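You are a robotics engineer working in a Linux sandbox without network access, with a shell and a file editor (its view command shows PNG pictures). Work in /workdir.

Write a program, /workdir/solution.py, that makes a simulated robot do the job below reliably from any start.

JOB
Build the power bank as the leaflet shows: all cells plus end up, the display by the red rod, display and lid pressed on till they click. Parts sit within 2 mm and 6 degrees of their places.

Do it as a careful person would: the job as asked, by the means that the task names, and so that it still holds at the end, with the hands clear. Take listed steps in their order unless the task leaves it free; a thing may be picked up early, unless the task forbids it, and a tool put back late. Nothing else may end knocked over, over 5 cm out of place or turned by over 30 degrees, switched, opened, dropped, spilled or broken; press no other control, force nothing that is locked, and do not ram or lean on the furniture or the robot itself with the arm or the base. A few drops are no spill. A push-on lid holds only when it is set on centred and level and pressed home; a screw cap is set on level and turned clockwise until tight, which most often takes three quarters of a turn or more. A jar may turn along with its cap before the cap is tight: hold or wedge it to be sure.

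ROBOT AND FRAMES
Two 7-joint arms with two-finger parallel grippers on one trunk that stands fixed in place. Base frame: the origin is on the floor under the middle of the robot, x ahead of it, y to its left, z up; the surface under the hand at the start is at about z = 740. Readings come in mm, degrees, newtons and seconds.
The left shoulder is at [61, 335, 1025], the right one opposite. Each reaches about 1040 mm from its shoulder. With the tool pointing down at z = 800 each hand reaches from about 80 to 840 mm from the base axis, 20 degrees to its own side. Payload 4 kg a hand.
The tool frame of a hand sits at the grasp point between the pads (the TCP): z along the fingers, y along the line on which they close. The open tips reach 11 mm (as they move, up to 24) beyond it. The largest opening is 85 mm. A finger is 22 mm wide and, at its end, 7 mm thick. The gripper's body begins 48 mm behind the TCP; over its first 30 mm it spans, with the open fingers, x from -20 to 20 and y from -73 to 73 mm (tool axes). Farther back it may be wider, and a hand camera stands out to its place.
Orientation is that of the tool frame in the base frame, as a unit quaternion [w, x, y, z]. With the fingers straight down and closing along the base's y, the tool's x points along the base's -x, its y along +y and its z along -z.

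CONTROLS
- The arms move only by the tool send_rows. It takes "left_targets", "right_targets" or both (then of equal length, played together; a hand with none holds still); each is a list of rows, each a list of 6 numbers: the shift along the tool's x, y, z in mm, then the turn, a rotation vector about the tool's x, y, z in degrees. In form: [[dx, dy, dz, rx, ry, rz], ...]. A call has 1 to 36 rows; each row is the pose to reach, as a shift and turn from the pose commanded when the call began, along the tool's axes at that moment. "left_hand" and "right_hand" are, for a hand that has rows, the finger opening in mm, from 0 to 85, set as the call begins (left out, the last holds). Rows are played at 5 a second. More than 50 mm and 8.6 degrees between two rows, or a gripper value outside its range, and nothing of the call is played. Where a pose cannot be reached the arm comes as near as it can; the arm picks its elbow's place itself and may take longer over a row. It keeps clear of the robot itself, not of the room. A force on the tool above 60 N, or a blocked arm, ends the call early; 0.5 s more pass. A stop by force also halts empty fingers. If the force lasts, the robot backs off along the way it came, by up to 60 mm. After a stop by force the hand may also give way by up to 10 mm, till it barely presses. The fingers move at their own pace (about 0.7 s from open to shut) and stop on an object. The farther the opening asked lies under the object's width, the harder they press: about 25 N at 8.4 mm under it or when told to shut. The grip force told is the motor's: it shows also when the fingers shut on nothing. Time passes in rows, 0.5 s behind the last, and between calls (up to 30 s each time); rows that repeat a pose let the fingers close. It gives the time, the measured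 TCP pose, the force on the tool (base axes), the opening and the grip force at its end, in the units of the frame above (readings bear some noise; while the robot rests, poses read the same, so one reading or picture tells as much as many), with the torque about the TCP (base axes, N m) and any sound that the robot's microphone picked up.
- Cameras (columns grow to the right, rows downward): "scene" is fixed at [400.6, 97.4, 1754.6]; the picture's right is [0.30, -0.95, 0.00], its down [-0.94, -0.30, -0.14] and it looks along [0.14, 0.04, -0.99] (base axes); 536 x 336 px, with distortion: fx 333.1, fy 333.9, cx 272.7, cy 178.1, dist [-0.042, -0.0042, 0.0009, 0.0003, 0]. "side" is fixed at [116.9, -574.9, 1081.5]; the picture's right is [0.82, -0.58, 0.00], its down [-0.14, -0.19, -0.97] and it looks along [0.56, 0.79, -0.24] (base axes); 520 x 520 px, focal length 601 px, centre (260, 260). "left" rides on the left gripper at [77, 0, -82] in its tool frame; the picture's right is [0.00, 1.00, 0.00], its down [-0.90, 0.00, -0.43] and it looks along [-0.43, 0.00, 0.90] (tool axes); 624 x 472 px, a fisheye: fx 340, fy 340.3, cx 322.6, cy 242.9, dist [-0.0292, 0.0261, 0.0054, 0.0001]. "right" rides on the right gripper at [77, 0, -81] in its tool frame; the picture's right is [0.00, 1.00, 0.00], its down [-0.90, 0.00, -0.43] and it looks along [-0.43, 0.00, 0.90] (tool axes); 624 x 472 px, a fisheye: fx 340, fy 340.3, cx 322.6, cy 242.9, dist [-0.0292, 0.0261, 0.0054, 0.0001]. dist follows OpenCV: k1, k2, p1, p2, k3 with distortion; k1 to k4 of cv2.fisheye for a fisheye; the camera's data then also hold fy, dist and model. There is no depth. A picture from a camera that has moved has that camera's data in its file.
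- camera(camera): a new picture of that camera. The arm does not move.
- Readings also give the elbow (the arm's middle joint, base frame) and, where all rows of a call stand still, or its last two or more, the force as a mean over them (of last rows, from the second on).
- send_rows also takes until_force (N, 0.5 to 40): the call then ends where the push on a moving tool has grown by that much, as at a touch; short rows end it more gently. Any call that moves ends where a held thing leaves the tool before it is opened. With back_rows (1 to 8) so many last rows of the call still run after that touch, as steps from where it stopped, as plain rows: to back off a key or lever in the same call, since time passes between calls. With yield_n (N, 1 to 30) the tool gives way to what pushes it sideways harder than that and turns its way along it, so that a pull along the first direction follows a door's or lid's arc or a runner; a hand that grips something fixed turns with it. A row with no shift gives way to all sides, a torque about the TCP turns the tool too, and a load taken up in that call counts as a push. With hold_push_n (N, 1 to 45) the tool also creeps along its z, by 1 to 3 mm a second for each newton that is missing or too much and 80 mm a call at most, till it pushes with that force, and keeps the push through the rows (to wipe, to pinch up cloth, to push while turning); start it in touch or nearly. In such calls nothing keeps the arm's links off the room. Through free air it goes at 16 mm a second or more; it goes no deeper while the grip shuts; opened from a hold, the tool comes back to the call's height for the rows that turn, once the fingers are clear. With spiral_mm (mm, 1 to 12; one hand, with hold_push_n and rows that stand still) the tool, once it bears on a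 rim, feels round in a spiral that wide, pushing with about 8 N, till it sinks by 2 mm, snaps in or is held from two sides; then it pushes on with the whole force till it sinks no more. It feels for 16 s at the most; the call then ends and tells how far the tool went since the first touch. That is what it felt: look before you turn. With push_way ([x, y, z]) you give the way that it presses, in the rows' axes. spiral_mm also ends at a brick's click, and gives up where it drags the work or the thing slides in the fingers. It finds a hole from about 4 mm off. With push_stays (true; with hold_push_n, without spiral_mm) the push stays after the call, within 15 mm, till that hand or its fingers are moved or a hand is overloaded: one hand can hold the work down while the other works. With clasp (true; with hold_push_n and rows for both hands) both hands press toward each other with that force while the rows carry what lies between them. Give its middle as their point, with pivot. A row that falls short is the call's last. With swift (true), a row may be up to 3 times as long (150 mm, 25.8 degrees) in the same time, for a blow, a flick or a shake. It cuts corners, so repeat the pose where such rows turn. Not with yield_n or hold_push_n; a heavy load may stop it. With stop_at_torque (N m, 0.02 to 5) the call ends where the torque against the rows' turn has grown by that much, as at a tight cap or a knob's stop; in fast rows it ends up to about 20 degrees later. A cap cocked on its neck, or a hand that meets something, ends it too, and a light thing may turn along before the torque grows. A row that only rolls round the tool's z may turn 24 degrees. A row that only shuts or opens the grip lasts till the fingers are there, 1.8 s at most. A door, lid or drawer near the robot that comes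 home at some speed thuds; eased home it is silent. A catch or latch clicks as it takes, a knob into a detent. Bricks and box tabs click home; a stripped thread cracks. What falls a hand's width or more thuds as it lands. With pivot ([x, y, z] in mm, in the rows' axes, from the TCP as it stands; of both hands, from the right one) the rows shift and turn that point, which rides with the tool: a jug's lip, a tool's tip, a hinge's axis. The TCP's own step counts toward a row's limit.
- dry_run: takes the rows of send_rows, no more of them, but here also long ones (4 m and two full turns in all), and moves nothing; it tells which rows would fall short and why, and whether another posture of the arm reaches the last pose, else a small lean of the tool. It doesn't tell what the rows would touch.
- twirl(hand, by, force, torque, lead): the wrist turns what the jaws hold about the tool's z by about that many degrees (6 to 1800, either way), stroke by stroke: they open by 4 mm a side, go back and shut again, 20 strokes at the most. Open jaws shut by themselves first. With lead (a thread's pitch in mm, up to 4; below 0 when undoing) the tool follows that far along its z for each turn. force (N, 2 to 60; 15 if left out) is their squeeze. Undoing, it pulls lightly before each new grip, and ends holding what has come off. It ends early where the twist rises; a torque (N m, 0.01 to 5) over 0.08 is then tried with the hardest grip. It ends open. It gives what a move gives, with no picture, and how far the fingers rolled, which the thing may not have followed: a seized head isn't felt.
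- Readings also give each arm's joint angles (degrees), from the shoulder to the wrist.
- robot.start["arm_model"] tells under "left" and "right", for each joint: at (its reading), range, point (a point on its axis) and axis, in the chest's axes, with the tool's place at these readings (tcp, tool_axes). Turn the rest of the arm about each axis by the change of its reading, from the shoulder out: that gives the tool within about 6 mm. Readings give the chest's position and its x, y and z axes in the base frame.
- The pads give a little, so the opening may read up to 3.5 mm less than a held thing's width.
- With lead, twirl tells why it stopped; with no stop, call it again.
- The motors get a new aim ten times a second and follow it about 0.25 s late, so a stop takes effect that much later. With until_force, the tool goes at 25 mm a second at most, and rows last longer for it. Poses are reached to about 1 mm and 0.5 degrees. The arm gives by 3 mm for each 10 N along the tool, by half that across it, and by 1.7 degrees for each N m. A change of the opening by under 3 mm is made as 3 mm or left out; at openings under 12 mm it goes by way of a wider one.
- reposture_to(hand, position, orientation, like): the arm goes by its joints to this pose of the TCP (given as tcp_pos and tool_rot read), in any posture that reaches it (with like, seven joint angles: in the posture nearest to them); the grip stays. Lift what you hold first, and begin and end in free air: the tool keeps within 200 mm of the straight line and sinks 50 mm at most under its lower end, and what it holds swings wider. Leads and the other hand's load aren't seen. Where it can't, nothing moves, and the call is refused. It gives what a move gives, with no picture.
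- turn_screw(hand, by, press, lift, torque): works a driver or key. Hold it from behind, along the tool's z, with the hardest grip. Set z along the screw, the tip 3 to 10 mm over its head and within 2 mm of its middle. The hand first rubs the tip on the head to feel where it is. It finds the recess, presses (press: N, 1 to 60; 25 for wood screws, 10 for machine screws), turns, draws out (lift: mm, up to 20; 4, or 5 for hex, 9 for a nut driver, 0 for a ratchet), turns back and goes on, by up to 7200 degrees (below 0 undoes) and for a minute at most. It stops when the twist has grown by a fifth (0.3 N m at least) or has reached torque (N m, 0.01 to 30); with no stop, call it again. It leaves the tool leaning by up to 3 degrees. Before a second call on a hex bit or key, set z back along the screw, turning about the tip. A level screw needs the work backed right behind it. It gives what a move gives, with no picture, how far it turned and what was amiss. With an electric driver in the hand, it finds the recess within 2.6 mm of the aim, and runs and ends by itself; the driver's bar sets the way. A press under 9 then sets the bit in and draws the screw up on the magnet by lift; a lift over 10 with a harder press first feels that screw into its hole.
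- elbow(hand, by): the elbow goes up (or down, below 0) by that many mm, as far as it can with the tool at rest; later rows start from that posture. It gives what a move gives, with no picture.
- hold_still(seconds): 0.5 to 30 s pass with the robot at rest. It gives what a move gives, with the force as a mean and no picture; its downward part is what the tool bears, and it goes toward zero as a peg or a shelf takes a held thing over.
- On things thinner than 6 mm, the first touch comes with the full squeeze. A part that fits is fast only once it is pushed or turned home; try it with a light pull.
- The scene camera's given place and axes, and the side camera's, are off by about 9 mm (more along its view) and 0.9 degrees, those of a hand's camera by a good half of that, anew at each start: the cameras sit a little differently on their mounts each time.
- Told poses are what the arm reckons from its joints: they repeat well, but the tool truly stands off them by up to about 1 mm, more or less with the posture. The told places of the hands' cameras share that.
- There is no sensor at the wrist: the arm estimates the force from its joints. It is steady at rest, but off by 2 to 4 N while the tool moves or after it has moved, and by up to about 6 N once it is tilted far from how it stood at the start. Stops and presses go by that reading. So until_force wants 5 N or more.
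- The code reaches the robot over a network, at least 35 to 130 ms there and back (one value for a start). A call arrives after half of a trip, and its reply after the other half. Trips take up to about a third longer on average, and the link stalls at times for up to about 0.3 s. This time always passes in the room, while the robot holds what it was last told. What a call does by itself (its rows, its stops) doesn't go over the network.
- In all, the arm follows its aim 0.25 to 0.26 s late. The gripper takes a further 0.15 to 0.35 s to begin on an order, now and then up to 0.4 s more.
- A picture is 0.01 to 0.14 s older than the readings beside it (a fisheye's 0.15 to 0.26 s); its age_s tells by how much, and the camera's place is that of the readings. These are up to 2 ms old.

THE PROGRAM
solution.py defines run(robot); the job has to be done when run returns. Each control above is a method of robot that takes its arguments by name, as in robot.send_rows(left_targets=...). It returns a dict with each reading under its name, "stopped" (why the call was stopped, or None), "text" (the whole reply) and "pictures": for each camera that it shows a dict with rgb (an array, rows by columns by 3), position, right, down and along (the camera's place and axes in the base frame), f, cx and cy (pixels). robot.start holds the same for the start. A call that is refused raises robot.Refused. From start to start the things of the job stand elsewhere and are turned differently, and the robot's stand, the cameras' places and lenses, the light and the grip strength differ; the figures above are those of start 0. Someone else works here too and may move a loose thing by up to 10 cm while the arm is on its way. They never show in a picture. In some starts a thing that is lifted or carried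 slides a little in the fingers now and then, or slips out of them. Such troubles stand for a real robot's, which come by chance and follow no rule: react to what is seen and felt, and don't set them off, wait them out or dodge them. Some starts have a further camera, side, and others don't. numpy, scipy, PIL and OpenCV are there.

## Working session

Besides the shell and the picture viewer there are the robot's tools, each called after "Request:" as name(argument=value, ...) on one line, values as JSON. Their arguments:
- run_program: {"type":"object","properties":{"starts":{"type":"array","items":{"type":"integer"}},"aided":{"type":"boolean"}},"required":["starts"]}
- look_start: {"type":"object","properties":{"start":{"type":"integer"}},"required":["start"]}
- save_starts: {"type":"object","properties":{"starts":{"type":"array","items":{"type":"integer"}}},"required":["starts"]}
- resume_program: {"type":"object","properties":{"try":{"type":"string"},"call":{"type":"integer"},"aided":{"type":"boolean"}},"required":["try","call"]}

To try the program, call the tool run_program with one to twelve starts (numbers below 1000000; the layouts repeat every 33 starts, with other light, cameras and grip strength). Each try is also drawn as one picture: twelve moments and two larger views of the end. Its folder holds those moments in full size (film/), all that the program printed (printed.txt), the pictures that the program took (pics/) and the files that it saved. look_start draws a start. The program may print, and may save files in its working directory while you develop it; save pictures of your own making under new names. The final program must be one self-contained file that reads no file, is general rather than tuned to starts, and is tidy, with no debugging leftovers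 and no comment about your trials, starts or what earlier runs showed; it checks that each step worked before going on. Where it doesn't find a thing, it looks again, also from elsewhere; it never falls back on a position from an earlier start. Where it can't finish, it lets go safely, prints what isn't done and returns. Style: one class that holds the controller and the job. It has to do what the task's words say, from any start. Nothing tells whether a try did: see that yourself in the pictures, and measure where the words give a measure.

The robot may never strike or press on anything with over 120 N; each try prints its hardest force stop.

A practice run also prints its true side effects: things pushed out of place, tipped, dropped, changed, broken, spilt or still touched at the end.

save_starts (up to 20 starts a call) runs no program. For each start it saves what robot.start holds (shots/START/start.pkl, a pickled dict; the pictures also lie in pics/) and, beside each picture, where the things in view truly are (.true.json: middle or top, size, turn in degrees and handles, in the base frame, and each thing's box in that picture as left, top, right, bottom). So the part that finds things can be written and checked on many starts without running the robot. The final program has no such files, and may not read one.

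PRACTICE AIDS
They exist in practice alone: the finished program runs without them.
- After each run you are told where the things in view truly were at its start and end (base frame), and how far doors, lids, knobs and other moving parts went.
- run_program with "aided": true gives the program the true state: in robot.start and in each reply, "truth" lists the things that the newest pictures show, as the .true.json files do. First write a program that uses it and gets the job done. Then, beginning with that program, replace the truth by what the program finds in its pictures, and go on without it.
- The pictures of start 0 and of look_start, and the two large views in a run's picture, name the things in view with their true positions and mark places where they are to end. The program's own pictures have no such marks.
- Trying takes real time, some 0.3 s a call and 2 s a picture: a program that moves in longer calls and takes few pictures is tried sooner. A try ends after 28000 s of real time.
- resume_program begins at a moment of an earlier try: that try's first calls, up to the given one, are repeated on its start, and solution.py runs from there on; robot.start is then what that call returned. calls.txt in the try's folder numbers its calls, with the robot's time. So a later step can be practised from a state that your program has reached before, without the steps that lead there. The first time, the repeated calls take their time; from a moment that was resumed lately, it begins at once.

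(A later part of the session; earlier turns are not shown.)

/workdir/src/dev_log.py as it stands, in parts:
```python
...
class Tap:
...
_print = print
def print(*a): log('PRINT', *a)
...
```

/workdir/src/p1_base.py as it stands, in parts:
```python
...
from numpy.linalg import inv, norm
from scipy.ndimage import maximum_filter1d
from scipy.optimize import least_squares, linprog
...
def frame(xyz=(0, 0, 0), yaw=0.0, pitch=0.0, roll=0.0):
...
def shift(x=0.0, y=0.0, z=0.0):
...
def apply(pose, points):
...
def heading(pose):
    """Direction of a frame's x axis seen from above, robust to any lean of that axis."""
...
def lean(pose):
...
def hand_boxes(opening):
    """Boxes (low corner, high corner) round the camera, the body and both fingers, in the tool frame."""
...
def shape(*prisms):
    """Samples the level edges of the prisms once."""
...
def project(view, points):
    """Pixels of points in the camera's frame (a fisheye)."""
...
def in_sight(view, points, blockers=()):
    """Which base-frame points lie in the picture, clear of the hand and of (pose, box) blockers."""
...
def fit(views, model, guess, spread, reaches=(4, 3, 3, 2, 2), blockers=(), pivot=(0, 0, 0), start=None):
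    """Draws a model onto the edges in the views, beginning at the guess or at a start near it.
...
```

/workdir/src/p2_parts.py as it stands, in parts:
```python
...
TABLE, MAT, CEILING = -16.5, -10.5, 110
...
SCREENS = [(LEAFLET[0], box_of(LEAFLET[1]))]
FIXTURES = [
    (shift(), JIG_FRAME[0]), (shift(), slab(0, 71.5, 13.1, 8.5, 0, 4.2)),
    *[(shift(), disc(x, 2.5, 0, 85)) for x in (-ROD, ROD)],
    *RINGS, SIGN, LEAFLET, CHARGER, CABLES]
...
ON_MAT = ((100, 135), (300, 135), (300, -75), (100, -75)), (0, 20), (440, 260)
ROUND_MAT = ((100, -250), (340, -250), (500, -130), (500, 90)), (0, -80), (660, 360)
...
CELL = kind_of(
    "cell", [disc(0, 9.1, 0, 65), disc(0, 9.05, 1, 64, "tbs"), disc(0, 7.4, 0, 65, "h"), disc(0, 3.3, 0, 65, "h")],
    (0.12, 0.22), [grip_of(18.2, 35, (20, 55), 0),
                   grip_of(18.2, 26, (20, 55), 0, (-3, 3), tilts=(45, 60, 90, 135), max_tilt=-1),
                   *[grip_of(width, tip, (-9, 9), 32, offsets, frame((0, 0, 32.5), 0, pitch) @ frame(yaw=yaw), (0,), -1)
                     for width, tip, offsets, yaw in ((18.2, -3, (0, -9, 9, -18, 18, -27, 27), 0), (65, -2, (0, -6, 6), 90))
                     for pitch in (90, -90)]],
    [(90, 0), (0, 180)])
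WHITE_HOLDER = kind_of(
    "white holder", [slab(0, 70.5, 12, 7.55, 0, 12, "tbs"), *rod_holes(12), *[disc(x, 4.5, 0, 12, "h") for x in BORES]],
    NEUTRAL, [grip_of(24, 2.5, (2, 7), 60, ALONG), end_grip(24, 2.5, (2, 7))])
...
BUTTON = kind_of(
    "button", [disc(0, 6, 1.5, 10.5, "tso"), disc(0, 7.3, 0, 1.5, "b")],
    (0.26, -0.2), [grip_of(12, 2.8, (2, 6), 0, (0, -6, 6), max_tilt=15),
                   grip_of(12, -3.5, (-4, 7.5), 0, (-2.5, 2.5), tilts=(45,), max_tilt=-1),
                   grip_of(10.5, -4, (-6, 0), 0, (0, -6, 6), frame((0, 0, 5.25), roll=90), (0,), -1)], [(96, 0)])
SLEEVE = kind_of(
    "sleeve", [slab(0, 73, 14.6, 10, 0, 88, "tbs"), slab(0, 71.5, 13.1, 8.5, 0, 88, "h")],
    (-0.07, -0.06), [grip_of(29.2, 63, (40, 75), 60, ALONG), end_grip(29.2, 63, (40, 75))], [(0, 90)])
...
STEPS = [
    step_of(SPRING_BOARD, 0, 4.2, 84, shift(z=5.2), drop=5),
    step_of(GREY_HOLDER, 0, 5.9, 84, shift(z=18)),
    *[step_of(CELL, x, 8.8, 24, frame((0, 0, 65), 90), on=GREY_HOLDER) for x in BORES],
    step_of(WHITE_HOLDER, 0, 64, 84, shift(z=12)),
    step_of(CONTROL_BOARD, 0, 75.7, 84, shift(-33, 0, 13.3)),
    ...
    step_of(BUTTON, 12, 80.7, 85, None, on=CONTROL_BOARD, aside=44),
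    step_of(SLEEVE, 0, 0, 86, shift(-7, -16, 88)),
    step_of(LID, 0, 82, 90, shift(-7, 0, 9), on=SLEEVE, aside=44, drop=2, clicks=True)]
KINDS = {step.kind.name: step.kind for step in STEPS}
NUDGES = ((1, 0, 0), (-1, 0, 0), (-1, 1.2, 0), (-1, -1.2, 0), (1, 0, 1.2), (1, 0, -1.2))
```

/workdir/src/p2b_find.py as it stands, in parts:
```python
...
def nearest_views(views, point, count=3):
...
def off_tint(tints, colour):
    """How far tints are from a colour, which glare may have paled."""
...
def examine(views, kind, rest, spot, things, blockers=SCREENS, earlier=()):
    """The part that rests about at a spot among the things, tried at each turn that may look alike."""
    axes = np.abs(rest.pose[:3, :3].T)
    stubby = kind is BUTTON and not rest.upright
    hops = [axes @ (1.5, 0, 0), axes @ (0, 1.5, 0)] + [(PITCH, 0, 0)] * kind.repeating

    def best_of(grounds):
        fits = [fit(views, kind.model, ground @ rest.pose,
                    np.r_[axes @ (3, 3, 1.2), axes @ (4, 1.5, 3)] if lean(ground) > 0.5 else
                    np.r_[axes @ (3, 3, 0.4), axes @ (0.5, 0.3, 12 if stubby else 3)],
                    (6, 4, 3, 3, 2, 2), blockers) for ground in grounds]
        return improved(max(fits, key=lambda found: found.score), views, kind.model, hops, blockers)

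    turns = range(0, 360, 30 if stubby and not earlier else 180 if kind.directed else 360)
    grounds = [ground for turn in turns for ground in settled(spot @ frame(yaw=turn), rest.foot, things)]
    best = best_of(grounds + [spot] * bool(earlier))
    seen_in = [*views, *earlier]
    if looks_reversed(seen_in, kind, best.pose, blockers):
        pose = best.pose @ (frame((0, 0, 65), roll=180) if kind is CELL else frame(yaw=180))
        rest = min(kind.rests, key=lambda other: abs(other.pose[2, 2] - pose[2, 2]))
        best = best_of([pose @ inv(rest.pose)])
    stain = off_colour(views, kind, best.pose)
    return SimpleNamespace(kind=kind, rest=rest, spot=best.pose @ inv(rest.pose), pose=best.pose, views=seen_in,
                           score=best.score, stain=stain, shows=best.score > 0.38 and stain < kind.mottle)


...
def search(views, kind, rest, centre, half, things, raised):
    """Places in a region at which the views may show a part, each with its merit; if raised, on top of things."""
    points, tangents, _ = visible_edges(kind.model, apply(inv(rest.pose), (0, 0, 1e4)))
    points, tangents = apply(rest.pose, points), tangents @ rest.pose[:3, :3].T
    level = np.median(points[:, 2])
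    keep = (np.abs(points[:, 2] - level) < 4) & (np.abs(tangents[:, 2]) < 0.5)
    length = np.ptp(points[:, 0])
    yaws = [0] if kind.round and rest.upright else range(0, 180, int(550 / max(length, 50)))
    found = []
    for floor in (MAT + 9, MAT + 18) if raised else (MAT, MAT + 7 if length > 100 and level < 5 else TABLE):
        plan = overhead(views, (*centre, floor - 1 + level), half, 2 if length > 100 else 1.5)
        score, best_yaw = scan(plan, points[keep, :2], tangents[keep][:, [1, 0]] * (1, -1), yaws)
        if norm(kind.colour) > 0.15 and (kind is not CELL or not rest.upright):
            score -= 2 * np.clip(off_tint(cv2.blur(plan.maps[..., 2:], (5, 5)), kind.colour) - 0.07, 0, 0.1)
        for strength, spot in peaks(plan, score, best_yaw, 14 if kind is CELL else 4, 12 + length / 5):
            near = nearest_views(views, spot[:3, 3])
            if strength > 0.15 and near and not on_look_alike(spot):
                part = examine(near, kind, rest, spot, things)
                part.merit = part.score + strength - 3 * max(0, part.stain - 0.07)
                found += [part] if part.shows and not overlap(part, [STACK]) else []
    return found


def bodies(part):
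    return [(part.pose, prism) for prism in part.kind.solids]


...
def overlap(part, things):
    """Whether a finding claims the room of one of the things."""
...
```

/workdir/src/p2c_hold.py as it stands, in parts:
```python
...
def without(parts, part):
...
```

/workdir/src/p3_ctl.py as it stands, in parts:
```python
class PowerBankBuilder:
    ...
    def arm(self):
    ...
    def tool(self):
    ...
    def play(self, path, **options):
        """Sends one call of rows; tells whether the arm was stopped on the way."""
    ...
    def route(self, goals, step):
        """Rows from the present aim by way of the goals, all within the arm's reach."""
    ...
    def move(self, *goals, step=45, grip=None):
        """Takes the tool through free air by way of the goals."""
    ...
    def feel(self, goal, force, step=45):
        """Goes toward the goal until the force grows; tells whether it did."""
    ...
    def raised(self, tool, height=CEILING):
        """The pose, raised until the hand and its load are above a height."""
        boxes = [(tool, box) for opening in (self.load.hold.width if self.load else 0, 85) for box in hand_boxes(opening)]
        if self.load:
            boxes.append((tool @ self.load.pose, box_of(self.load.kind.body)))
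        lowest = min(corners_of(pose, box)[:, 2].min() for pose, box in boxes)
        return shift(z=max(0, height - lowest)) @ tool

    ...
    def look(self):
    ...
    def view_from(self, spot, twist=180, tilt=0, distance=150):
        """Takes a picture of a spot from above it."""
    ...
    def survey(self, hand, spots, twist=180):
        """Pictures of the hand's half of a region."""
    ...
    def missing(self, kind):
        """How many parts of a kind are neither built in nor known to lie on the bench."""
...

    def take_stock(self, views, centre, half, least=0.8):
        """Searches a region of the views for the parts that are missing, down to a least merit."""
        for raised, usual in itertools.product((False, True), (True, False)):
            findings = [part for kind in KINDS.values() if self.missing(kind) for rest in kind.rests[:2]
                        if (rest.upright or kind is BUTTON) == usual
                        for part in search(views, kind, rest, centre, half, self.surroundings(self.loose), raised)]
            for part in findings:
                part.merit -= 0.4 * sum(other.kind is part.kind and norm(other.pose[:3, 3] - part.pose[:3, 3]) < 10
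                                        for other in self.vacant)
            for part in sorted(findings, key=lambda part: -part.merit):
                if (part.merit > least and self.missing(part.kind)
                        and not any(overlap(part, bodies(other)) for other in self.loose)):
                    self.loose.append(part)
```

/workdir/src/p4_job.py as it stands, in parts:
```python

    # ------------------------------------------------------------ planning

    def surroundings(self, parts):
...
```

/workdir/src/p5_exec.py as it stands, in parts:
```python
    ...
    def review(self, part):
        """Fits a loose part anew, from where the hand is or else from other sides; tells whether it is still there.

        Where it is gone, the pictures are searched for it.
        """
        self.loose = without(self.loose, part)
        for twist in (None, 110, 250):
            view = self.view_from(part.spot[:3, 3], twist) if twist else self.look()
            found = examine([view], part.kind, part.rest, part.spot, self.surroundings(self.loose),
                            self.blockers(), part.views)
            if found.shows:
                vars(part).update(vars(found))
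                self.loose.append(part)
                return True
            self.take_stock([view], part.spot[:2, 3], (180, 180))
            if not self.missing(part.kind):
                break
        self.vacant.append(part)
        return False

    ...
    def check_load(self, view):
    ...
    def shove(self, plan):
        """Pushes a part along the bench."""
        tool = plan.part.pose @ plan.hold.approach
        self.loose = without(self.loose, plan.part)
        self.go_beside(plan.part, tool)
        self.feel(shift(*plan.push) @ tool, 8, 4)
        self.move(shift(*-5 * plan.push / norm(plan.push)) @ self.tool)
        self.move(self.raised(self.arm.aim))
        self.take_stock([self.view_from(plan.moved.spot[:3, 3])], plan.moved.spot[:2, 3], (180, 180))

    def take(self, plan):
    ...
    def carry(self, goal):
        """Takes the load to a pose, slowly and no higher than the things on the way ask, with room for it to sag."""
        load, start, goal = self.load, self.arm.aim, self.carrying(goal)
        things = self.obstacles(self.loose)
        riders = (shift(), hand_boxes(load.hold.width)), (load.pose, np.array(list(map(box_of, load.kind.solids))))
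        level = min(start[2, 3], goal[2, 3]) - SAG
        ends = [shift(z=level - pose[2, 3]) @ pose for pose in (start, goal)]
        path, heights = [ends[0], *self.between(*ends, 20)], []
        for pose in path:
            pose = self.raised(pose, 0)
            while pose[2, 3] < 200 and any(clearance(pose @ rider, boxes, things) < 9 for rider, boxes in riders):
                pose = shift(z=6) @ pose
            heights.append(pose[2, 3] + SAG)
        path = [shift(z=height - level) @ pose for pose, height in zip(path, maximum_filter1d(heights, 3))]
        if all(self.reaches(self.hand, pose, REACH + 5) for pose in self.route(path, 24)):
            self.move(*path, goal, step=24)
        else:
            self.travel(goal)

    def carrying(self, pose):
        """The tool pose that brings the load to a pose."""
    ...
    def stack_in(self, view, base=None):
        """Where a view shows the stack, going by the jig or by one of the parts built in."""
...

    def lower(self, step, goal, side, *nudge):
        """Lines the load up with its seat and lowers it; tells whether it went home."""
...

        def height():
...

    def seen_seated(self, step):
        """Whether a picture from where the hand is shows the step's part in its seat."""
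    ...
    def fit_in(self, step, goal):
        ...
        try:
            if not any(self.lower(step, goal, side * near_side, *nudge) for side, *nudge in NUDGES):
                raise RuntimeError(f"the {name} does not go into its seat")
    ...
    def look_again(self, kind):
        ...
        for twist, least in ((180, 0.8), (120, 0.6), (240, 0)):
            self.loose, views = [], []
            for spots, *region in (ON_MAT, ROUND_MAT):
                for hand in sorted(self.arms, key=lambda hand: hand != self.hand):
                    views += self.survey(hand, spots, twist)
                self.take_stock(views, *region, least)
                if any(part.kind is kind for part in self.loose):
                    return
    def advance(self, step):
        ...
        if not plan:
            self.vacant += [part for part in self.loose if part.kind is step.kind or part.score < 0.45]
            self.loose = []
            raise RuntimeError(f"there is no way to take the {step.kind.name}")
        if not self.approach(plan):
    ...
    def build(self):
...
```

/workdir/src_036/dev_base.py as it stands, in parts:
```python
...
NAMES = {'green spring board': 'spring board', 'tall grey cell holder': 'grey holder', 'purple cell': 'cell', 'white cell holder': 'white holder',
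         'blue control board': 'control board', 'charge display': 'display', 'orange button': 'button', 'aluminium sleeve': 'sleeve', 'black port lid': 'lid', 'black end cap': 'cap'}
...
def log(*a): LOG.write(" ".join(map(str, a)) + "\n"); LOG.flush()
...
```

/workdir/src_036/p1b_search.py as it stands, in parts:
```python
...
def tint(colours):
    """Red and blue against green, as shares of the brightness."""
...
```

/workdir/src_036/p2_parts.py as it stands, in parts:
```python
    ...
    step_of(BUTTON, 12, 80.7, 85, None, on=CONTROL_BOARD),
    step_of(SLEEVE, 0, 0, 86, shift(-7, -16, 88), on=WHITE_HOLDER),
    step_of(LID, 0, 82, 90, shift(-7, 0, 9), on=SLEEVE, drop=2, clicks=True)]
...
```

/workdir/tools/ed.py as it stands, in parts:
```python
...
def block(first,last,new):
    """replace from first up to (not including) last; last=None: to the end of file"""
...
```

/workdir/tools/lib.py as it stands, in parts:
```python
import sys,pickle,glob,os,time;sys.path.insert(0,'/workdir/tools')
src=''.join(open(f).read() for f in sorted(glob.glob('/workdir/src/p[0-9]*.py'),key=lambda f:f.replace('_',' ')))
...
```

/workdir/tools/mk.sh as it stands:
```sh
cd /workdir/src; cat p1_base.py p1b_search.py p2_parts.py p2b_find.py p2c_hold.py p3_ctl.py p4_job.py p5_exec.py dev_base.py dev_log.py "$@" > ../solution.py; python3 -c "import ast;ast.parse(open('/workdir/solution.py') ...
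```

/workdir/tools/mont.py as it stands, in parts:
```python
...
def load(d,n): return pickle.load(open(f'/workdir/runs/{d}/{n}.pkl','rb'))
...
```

```bash
cd /workdir; cat > /tmp/e3.py <<'E'
import sys; sys.path.insert(0,'/workdir/tools'); from ed import *
rep("from scipy.ndimage import maximum_filter1d","from scipy.ndimage import gaussian_filter, label, map_coordinates, maximum_filter1d")
rep('''def bodies(part):''','''def purple_share(views, grid):
    """For each point of a grid, the share of the views in which it has a cell's colour."""
    votes, count = 0, 0
    for view in views:
        purple = cv2.morphologyEx(np.uint8(off_tint(tint(view.image), CELL.colour) < 0.09),
                                  cv2.MORPH_CLOSE, np.ones((7, 7)))
        floor = grid[:, :, :1]
        seen = in_sight(view, floor.reshape(-1, 3), SCREENS).reshape(floor.shape[:3])
        seen &= norm(floor - view.camera[:3, 3], axis=-1) < 480
        pixels = project(view, apply(inv(view.camera), grid))
        shown = map_coordinates(purple, np.moveaxis(pixels[..., ::-1], -1, 0), float, order=0, cval=-1)
        seen = seen & (shown >= 0)
        votes, count = votes + seen * shown, count + seen
    return votes / np.maximum(count, 2.5)


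def search_slanted(views, centre, half, things, cells):
    """Cells at any slant, other than the known ones, where several views agree on their colour."""
    origin, step = np.r_[np.subtract(centre, half), TABLE], 4
    grid = origin + step * np.moveaxis(np.indices((half[0] // 2, half[1] // 2, 24)), 0, -1)
    share = purple_share(views, grid)
    for cell in cells:
        share[(np.abs(apply(inv(cell.pose), grid) - (0, 0, 32.5)) < (13, 13, 45)).all(-1)] = 0
    blobs, count = label(share > 0.6)
    share = gaussian_filter(share ** 2, 1)
    slants = [frame(yaw=yaw, pitch=pitch) for pitch in range(6, 91, 7) for yaw in range(0, 360, 10)]
    axes = np.array([slant[:3, 2] for slant in slants])[:, None] * np.linspace(-28, 28, 7)[:, None]
    found = []
    for middles in (grid[blobs == number] for number in range(1, count + 1)):
        if len(middles) > 60:
            lines = middles[::len(middles) // 400 + 1, None, None] + axes
            strength = map_coordinates(share, np.moveaxis(lines - origin, -1, 0) / step, order=1).mean(-1)
            middle, slant = np.unravel_index((strength * (lines[:, :, 0, 2] < 20)).argmax(), strength.shape)
            guess = shift(*lines[middle, slant, 3]) @ slants[slant] @ shift(z=-32.5)
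            near = nearest_views(views, lines[middle, slant, 3], 4)
            pose = max((fit(near, CELL.model, guess @ shift(z=z), (5, 5, 5, 8, 8, 0.1), (8, 6, 4, 3, 2, 2), SCREENS,
                            pivot=(0, 0, 32.5)) for z in (-6, 0, 6)), key=lambda other: other.score).pose
            rest = CELL.rests[int(lean(pose) > 45)]
            part = examine(near, CELL, rest, pose @ inv(rest.pose), things)
            part.merit = part.score + strength[middle, slant]
            found += [part] if part.shows else []
    return found


def bodies(part):''')
rep("best = best_of(grounds + [spot] * bool(earlier))","best = best_of(grounds + [spot] * bool(earlier or lean(spot) > 0.5))")
E
python3 /tmp/e3.py; cd tools; cat > t_sl.py <<'E'
from stock import *
def stocks(run):
    d=glob.glob(f'/workdir/runs/{run}*')[0];L=open(d+'/log.txt').read().splitlines();out=[];V=[]
    for i,l in enumerate(L):
        if l.startswith('  view'): V.append(int(l.split()[1]))
        elif l.startswith('PLAN'): V=[]
        elif l.startswith('STOCK') and len(V)>=8:
            cells=[]
            for m in L[i+1:]:
                if not m.startswith('    ') or 'fit' in m: break
                if m.split()[0]=='cell':
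                    p=[float(x) for x in m.split('[')[1].split(']')[0].split()];cells.append(frame(p[:3],*p[3:]))
            out.append((V[-13:-9]+V[-4:] if not out else V[-8:],cells))
    return out
if __name__=='__main__':
  for a in sys.argv[1:]:
    run,k=a.split(':');ns,cells=stocks(run)[int(k)];V=[lv(run,n) for n in ns];print(a,ns)
    known=[SimpleNamespace(pose=p) for p in cells if lean(p)<3]+[s for s in STEPS if s.kind is CELL]
    t=time.time()
    for p in search_slanted(V,*ON_MAT[1:],FIXTURES,known):
        c=apply(p.pose,(0,0,32.5));print('  ',c,'lean %.1f'%lean(p.pose),p.pose[:3,2],'sc %.2f st %.2f m %.2f'%(p.score,p.stain,p.merit))
    print('  logged',[apply(p,(0,0,32.5)) for p in cells if lean(p)>3],'%.0fs'%(time.time()-t))
E
export OMP_NUM_THREADS=1 OPENBLAS_NUM_THREADS=1; python3 t_sl.py 040_start401:1 040_start401:2 040_start401:4 040_start401:6  040_start401:8 040_start411:1 040_start411:3 040_start400:0 040_start425:0 040_start428:0 039_start364:0 039_start365:0
```

```text
040_start401:1 [60, 61, 62, 63, 64, 65, 66, 67]
   [170.47   3.75  25.28] lean 31.0 [0.37 0.36 0.86] sc 0.73 st 0.01 m 1.42
  logged [] 3s
040_start401:2 [72, 73, 74, 75, 76, 77, 78, 79]
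   [-19.76  14.44  46.18] lean 4.2 [-0.07 -0.03 -1.  ] sc 0.39 st 0.05 m 0.63
   [170.38   4.2   24.83] lean 31.0 [0.37 0.36 0.86] sc 0.73 st 0.01 m 1.40
  logged [] 4s
040_start401:4 [96, 97, 98, 99, 100, 101, 102, 103]
   [170.15   4.99  24.6 ] lean 31.9 [0.36 0.38 0.85] sc 0.73 st 0.01 m 1.40
  logged [] 3s
040_start401:6 [112, 113, 114, 115, 116, 117, 118, 119]
   [169.75   5.21  24.58] lean 31.5 [0.37 0.37 0.85] sc 0.68 st 0.02 m 1.27
  logged [] 2s
040_start401:8 [128, 129, 130, 131, 132, 133, 134, 135]
   [170.2    4.75  25.18] lean 32.6 [0.37 0.4  0.84] sc 0.67 st 0.01 m 1.32
  logged [] 3s
040_start411:1 [37, 38, 39, 40, 41, 42, 43, 44]
  logged [] 2s
040_start411:3 [61, 62, 63, 64, 65, 66, 67, 68]
   [ 50.48 -83.47  -1.84] lean 89.9 [-1.   -0.07  0.  ] sc 0.73 st 0.00 m 1.57
  logged [array([ 50.53, -83.43,  -1.92]), array([ 30.35, 102.62,  -1.39])] 3s
040_start400:0 [6, 7, 8, 9, 15, 16, 17, 18]
   [ 169.72 -139.67   -7.83] lean 89.9 [ 0.04 -1.   -0.  ] sc 0.69 st 0.02 m 1.60
  logged [array([ 169.67, -139.49,   -7.7 ])] 2s
040_start425:0 [6, 7, 8, 9, 15, 16, 17, 18]
   [  68.52 -147.79   -7.22] lean 89.9 [-0.1  -0.99 -0.  ] sc 0.78 st 0.02 m 1.70
  logged [array([  68.58, -147.86,   -7.39])] 2s
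040_start428:0 [6, 7, 8, 9, 15, 16, 17, 18]
   [ 126.66 -154.21   -7.64] lean 90.0 [-0.01 -1.   -0.  ] sc 0.80 st 0.00 m 1.73
  logged [array([ 126.73, -154.3 ,   -7.7 ])] 3s
039_start364:0 [6, 7, 8, 9, 15, 16, 17, 18]
   [371.49 -37.42  -7.26] lean 90.0 [1.   0.02 0.  ] sc 0.64 st 0.01 m 1.58
  logged [array([371.53, -37.4 ,  -7.4 ])] 3s
039_start365:0 [6, 7, 8, 9, 15, 16, 17, 18]
   [ 135.77 -151.22   -7.28] lean 90.0 [-0.04 -1.   -0.  ] sc 0.79 st 0.02 m 1.73
  logged [array([ 135.77, -151.12,   -7.3 ])] 2s
```

```bash
cd /workdir; cat > /tmp/e4.py <<'E'
import sys; sys.path.insert(0,'/workdir/tools'); from ed import *
rep("if norm(kind.colour) > 0.15 and (kind is not CELL or not rest.upright):","if norm(kind.colour) > 0.15 and kind is not CELL:")
rep("            found += [part] if part.shows else []\n    return found\n\n\ndef bodies","            found += [part] if part.shows and part.score > 0.5 else []\n    return found\n\n\ndef bodies")
block("    def take_stock(self","    # ------------------------------------------------------------ planning",'''    def accept(self, findings, least):
        """Takes the best findings of missing parts for true, down to a least merit."""
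        for part in findings:
            part.merit -= 0.4 * sum(other.kind is part.kind and norm(other.pose[:3, 3] - part.pose[:3, 3]) < 10
                                    for other in self.vacant)
        for part in sorted(findings, key=lambda part: -part.merit):
            if (part.merit > least and self.missing(part.kind)
                    and not any(overlap(part, bodies(other)) for other in self.loose)):
                self.loose.append(part)

    def take_stock(self, views, centre, half, least=0.8):
        """Searches a region of the views for missing parts: as they usually rest, toppled, and on other things."""
        def sweep(ways, raised=False):
            things = self.surroundings(self.loose)
            self.accept([part for kind, rest in ways if self.missing(kind)
                         for part in search(views, kind, rest, centre, half, things, raised)], least)

        usual = [(kind, kind.rests[0]) for kind in KINDS.values()] + [(BUTTON, BUTTON.rests[1])]
        sweep(usual)
        if self.missing(CELL):
            cells = [part for part in self.loose + self.built if part.kind is CELL]
            self.accept(search_slanted(views, centre, half, self.surroundings(self.loose), cells), least)
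        sweep([(SLEEVE, SLEEVE.rests[1])])
        sweep(usual, raised=True)

    def confirm(self, views):
        """Forgets the loose parts that the views do not clearly show where they were."""
        known, self.loose = self.loose, []
        for part in known:
            near = nearest_views(views, part.spot[:3, 3])
            found = examine(near, part.kind, part.rest, part.spot, self.surroundings(without(known, part)),
                            earlier=part.views)
            if found.shows and found.score > 0.45:
                self.loose.append(found)

''')
rep('''        self.loose = without(self.loose, part)
        for twist in (None, 110, 250):
            view = self.view_from(part.spot[:3, 3], twist) if twist else self.look()
            found = examine([view], part.kind, part.rest, part.spot, self.surroundings(self.loose),
''','''        self.loose, views = without(self.loose, part), []
        for twist in (None, 110, 250):
            views.append(self.view_from(part.spot[:3, 3], twist) if twist else self.look())
            found = examine(views[-1:], part.kind, part.rest, part.spot, self.surroundings(self.loose),
''')
rep("self.take_stock([view], part.spot[:2, 3], (180, 180))\n            if not","self.take_stock(views, part.spot[:2, 3], (180, 180))\n            if not")
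rep('''        self.take_stock([self.view_from(plan.moved.spot[:3, 3])], plan.moved.spot[:2, 3], (180, 180))
''','''        place = plan.moved.spot[:3, 3]
        self.take_stock([self.view_from(place, twist) for twist in (110, 250)], place[:2], (180, 180))
''')
rep('''            self.loose, views = [], []
            for spots, *region in (ON_MAT, ROUND_MAT):
                for hand in sorted(self.arms, key=lambda hand: hand != self.hand):
                    views += self.survey(hand, spots, twist)
''','''            views = []
            for spots, *region in (ON_MAT, ROUND_MAT):
                for hand in sorted(self.arms, key=lambda hand: hand != self.hand):
                    views += self.survey(hand, spots, twist)
                self.confirm(views)
''')
rep('''            self.vacant += [part for part in self.loose if part.kind is step.kind or part.score < 0.45]
            self.loose = []
''','''            self.vacant += [part for part in self.loose if part.kind is step.kind or part.score < 0.45]
            self.loose = []
''')
rep("self.move(*path, goal, step=24)","self.move(*path, goal, step=13)")
rep("shift(-7, -16, 88)),","shift(-7, -16, 88), on=WHITE_HOLDER),")
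rep("NUDGES = ((1, 0, 0), (-1, 0, 0), (-1, 1.2, 0), (-1, -1.2, 0), (1, 0, 1.2), (1, 0, -1.2))","NUDGES = ((0, -0.9), (0, 0.9), (-1, 0), (1, 0))")
block("    def lower(self","    def seen_seated",'''    def lower(self, step, goal, side):
        """Lines the load up with its seat and lowers it; tells whether it went home."""
        entry = step.entry - step.pose[2, 3]
        lift = max(step.entry + 9 + 0.15 * step.kind.body.high, 93) - step.pose[2, 3]
        self.carry(shift(0, side * step.aside, lift) @ goal)
        view = self.look()
        if not self.check_load(view):
            return False
        seat = self.stack_in(view, step.on) @ goal
        seat = frame(seat[:3, 3], heading(seat))

        def height():
            return (self.tool @ self.load.pose)[2, 3] - seat[2, 3] - step.drop

        def sinks(force, depth, nudge=()):
            if nudge:
                self.move(self.carrying(shift(*nudge, step.drop + height() + 3) @ seat), step=3)
            self.feel(self.carrying(shift(*nudge, z=step.drop - depth) @ seat), force, 1.5)
            if height() > 2:
                self.check_load(self.look())
            return height() <= 2

        self.move(self.carrying(shift(z=lift) @ seat), step=13)
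        if lift < entry + 15 or not self.feel(self.carrying(shift(z=entry + 7) @ seat), 9):
            if sinks(6, 1.5) or sinks(8, 4) or any(sinks(8, 3, nudge) for nudge in NUDGES):
                return True
        self.feel(self.raised(self.arm.aim), 15)
        return False

''')
rep("any(self.lower(step, goal, side * near_side, *nudge) for side, *nudge in NUDGES)","any(self.lower(step, goal, side * near_side) for side in (1, -1, 1))")
rep('''                     for width, tip, offsets, yaw in ((18.2, -3, (0, -9, 9, -18, 18, -27, 27), 0), (65, -2, (0, -6, 6), 90))
''','''                     for width, tip, offsets, yaw in ((18.2, -3, range(-27, 28, 9), 0), (65, -2, (0, -6, 6), 90))
''')
rep('''        boxes = [(tool, box) for opening in (self.load.hold.width if self.load else 0, 85) for box in hand_boxes(opening)]
''','''        openings = self.load.hold.width if self.load else 0, 85
        boxes = [(tool, box) for opening in openings for box in hand_boxes(opening)]
''')
rep("    [(90, 0), (0, 180)])","    [(90, 0), (0, 180)], mottle=0.09)")
E
python3 /tmp/e4.py; bash tools/mk.sh; grep -n "pose_x\|def fit\b" src/*.py; sed -n '/def fit(/,/return SimpleNamespace(pose=guess/p' src/p1_base.py | tail -5
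```

```text
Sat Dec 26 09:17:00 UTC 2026
src/dev_log.py:3:def fit(views, model, guess, spread, *a, **k):
src/p1_base.py:238:def fit(views, model, guess, spread, reaches=(4, 3, 3, 2, 2), blockers=(), pivot=(0, 0, 0), start=None):
    pose = guess if start is None else start
    for reach in reaches:
        matches = [m for m in (match(view, model, pose, reach, blockers) for view in views) if m]
        if not matches:
            return SimpleNamespace(pose=guess, score=0.0, matches=[])Traceback (most recent call last):
  File "/tmp/e4.py", line 4, in <module>
    block("    def take_stock(self","    # ------------------------------------------------------------ planning",'''    def accept(self, findings, least):
    ~~~~~^^^^^^^^^^^^^^^^^^^^^^^^^^^^^^^^^^^^^^^^^^^^^^^^^^^^^^^^^^^^^^^^^^^^^^^^^^^^^^^^^^^^^^^^^^^^^^^^^^^^^^^^^^^^^^^^^^^^^^^^^^^^^^^^^^^^^^^^^^^^^^^^^^
            """Takes the best findings of missing parts for true, down to a least merit."""
            ^^^^^^^^^^^^^^^^^^^^^^^^^^^^^^^^^^^^^^^^^^^^^^^^^^^^^^^^^^^^^^^^^^^^^^^^^^^^^^^
    ...<32 lines>...
    
    
    ''')
    ^^^^
  File "/workdir/tools/ed.py", line 11, in block
    s=open(hits[0]).read();a=s.index(first);b=s.index(last,a+1) if last else len(s)
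                                              ~~~~~~~^^^^^^^^^^
ValueError: substring not found
```

```bash
cd /workdir; tail -5 src/p3_ctl.py; head -3 src/p4_job.py; sed -i '2,3d' /tmp/e4.py; sed -i 's/^block("    def take_stock(self","    # -* planning",/block("    def take_stock(self",None,/' /tmp/e4.py; head -3 /tmp/e4.py; python3 /tmp/e4.py; bash tools/mk.sh
```

```text
                                        for other in self.vacant)
            for part in sorted(findings, key=lambda part: -part.merit):
                if (part.merit > least and self.missing(part.kind)
                        and not any(overlap(part, bodies(other)) for other in self.loose)):
                    self.loose.append(part)

    # ------------------------------------------------------------ planning

import sys; sys.path.insert(0,'/workdir/tools'); from ed import *
block("    def take_stock(self",None,'''    def accept(self, findings, least):
        """Takes the best findings of missing parts for true, down to a least merit."""
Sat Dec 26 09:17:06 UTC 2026
```

```bash
cd /workdir; cat > src/dev_slip.py <<'E'
class Slip(Dev):
    armed = False; done = set()
    def fit_in(s, step, goal):
        k = len(s.built)
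        s.armed = k not in s.done and s.rng.random() < (P_CELL if step.kind is CELL else P_OTHER); s.done.add(k)
        try: super().fit_in(step, goal)
        finally: s.armed = False
    def move(s, *goals, step=45, grip=None):
        if not (s.armed and s.load): return super().move(*goals, step=step, grip=grip)
        s.armed = False; path = s.route(goals, step); cut = int(s.rng.integers(0, len(path)))
        for first in range(0, cut, 24): s.play(path[first:min(cut, first + 24)])
        name = s.load.kind.name; z = (s.tool @ s.load.pose)[2, 3]; s.load = None
        s.play(path[cut:cut + 6], **{s.hand + '_hand': min(85, s.opening + 12)})
        s.play([s.arm.aim] * 8)
        back = inv(s.arm.origin); at = s.tool[:2, 3]
        T = [(apply(back, t['centre']).round(), t['yaw'] + 90, t['tilt']) for c in ('scene', s.hand) for t in s.robot.r.camera(camera=c).get('truth') or [] if NAMES.get(t['name']) == name]
        log('TESTSLIP', name, 'call', s.robot.n, at.round(), 'z%.0f' % z, sorted(T, key=lambda t: norm(t[0][:2] - at))[:1])
        raise RuntimeError(f'the {name} was let fall')
P_CELL, P_OTHER = 0.5, 0.7
def run(robot):
    s = Slip(Tap(robot)); s.rng = np.random.default_rng(int(abs(robot.start['left_tcp_pos'][0]) * 10))
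    try: s.build()
    except Exception:
        import traceback; log(traceback.format_exc()); _print(traceback.format_exc().splitlines()[-1][:150])
E
sed -i 's/^def show(p): .*/import warnings; warnings.filterwarnings("ignore", "Gimbal")\n&/' src/dev_base.py; bash tools/mk.sh dev_slip.py
```

```text
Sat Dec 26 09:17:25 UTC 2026
```

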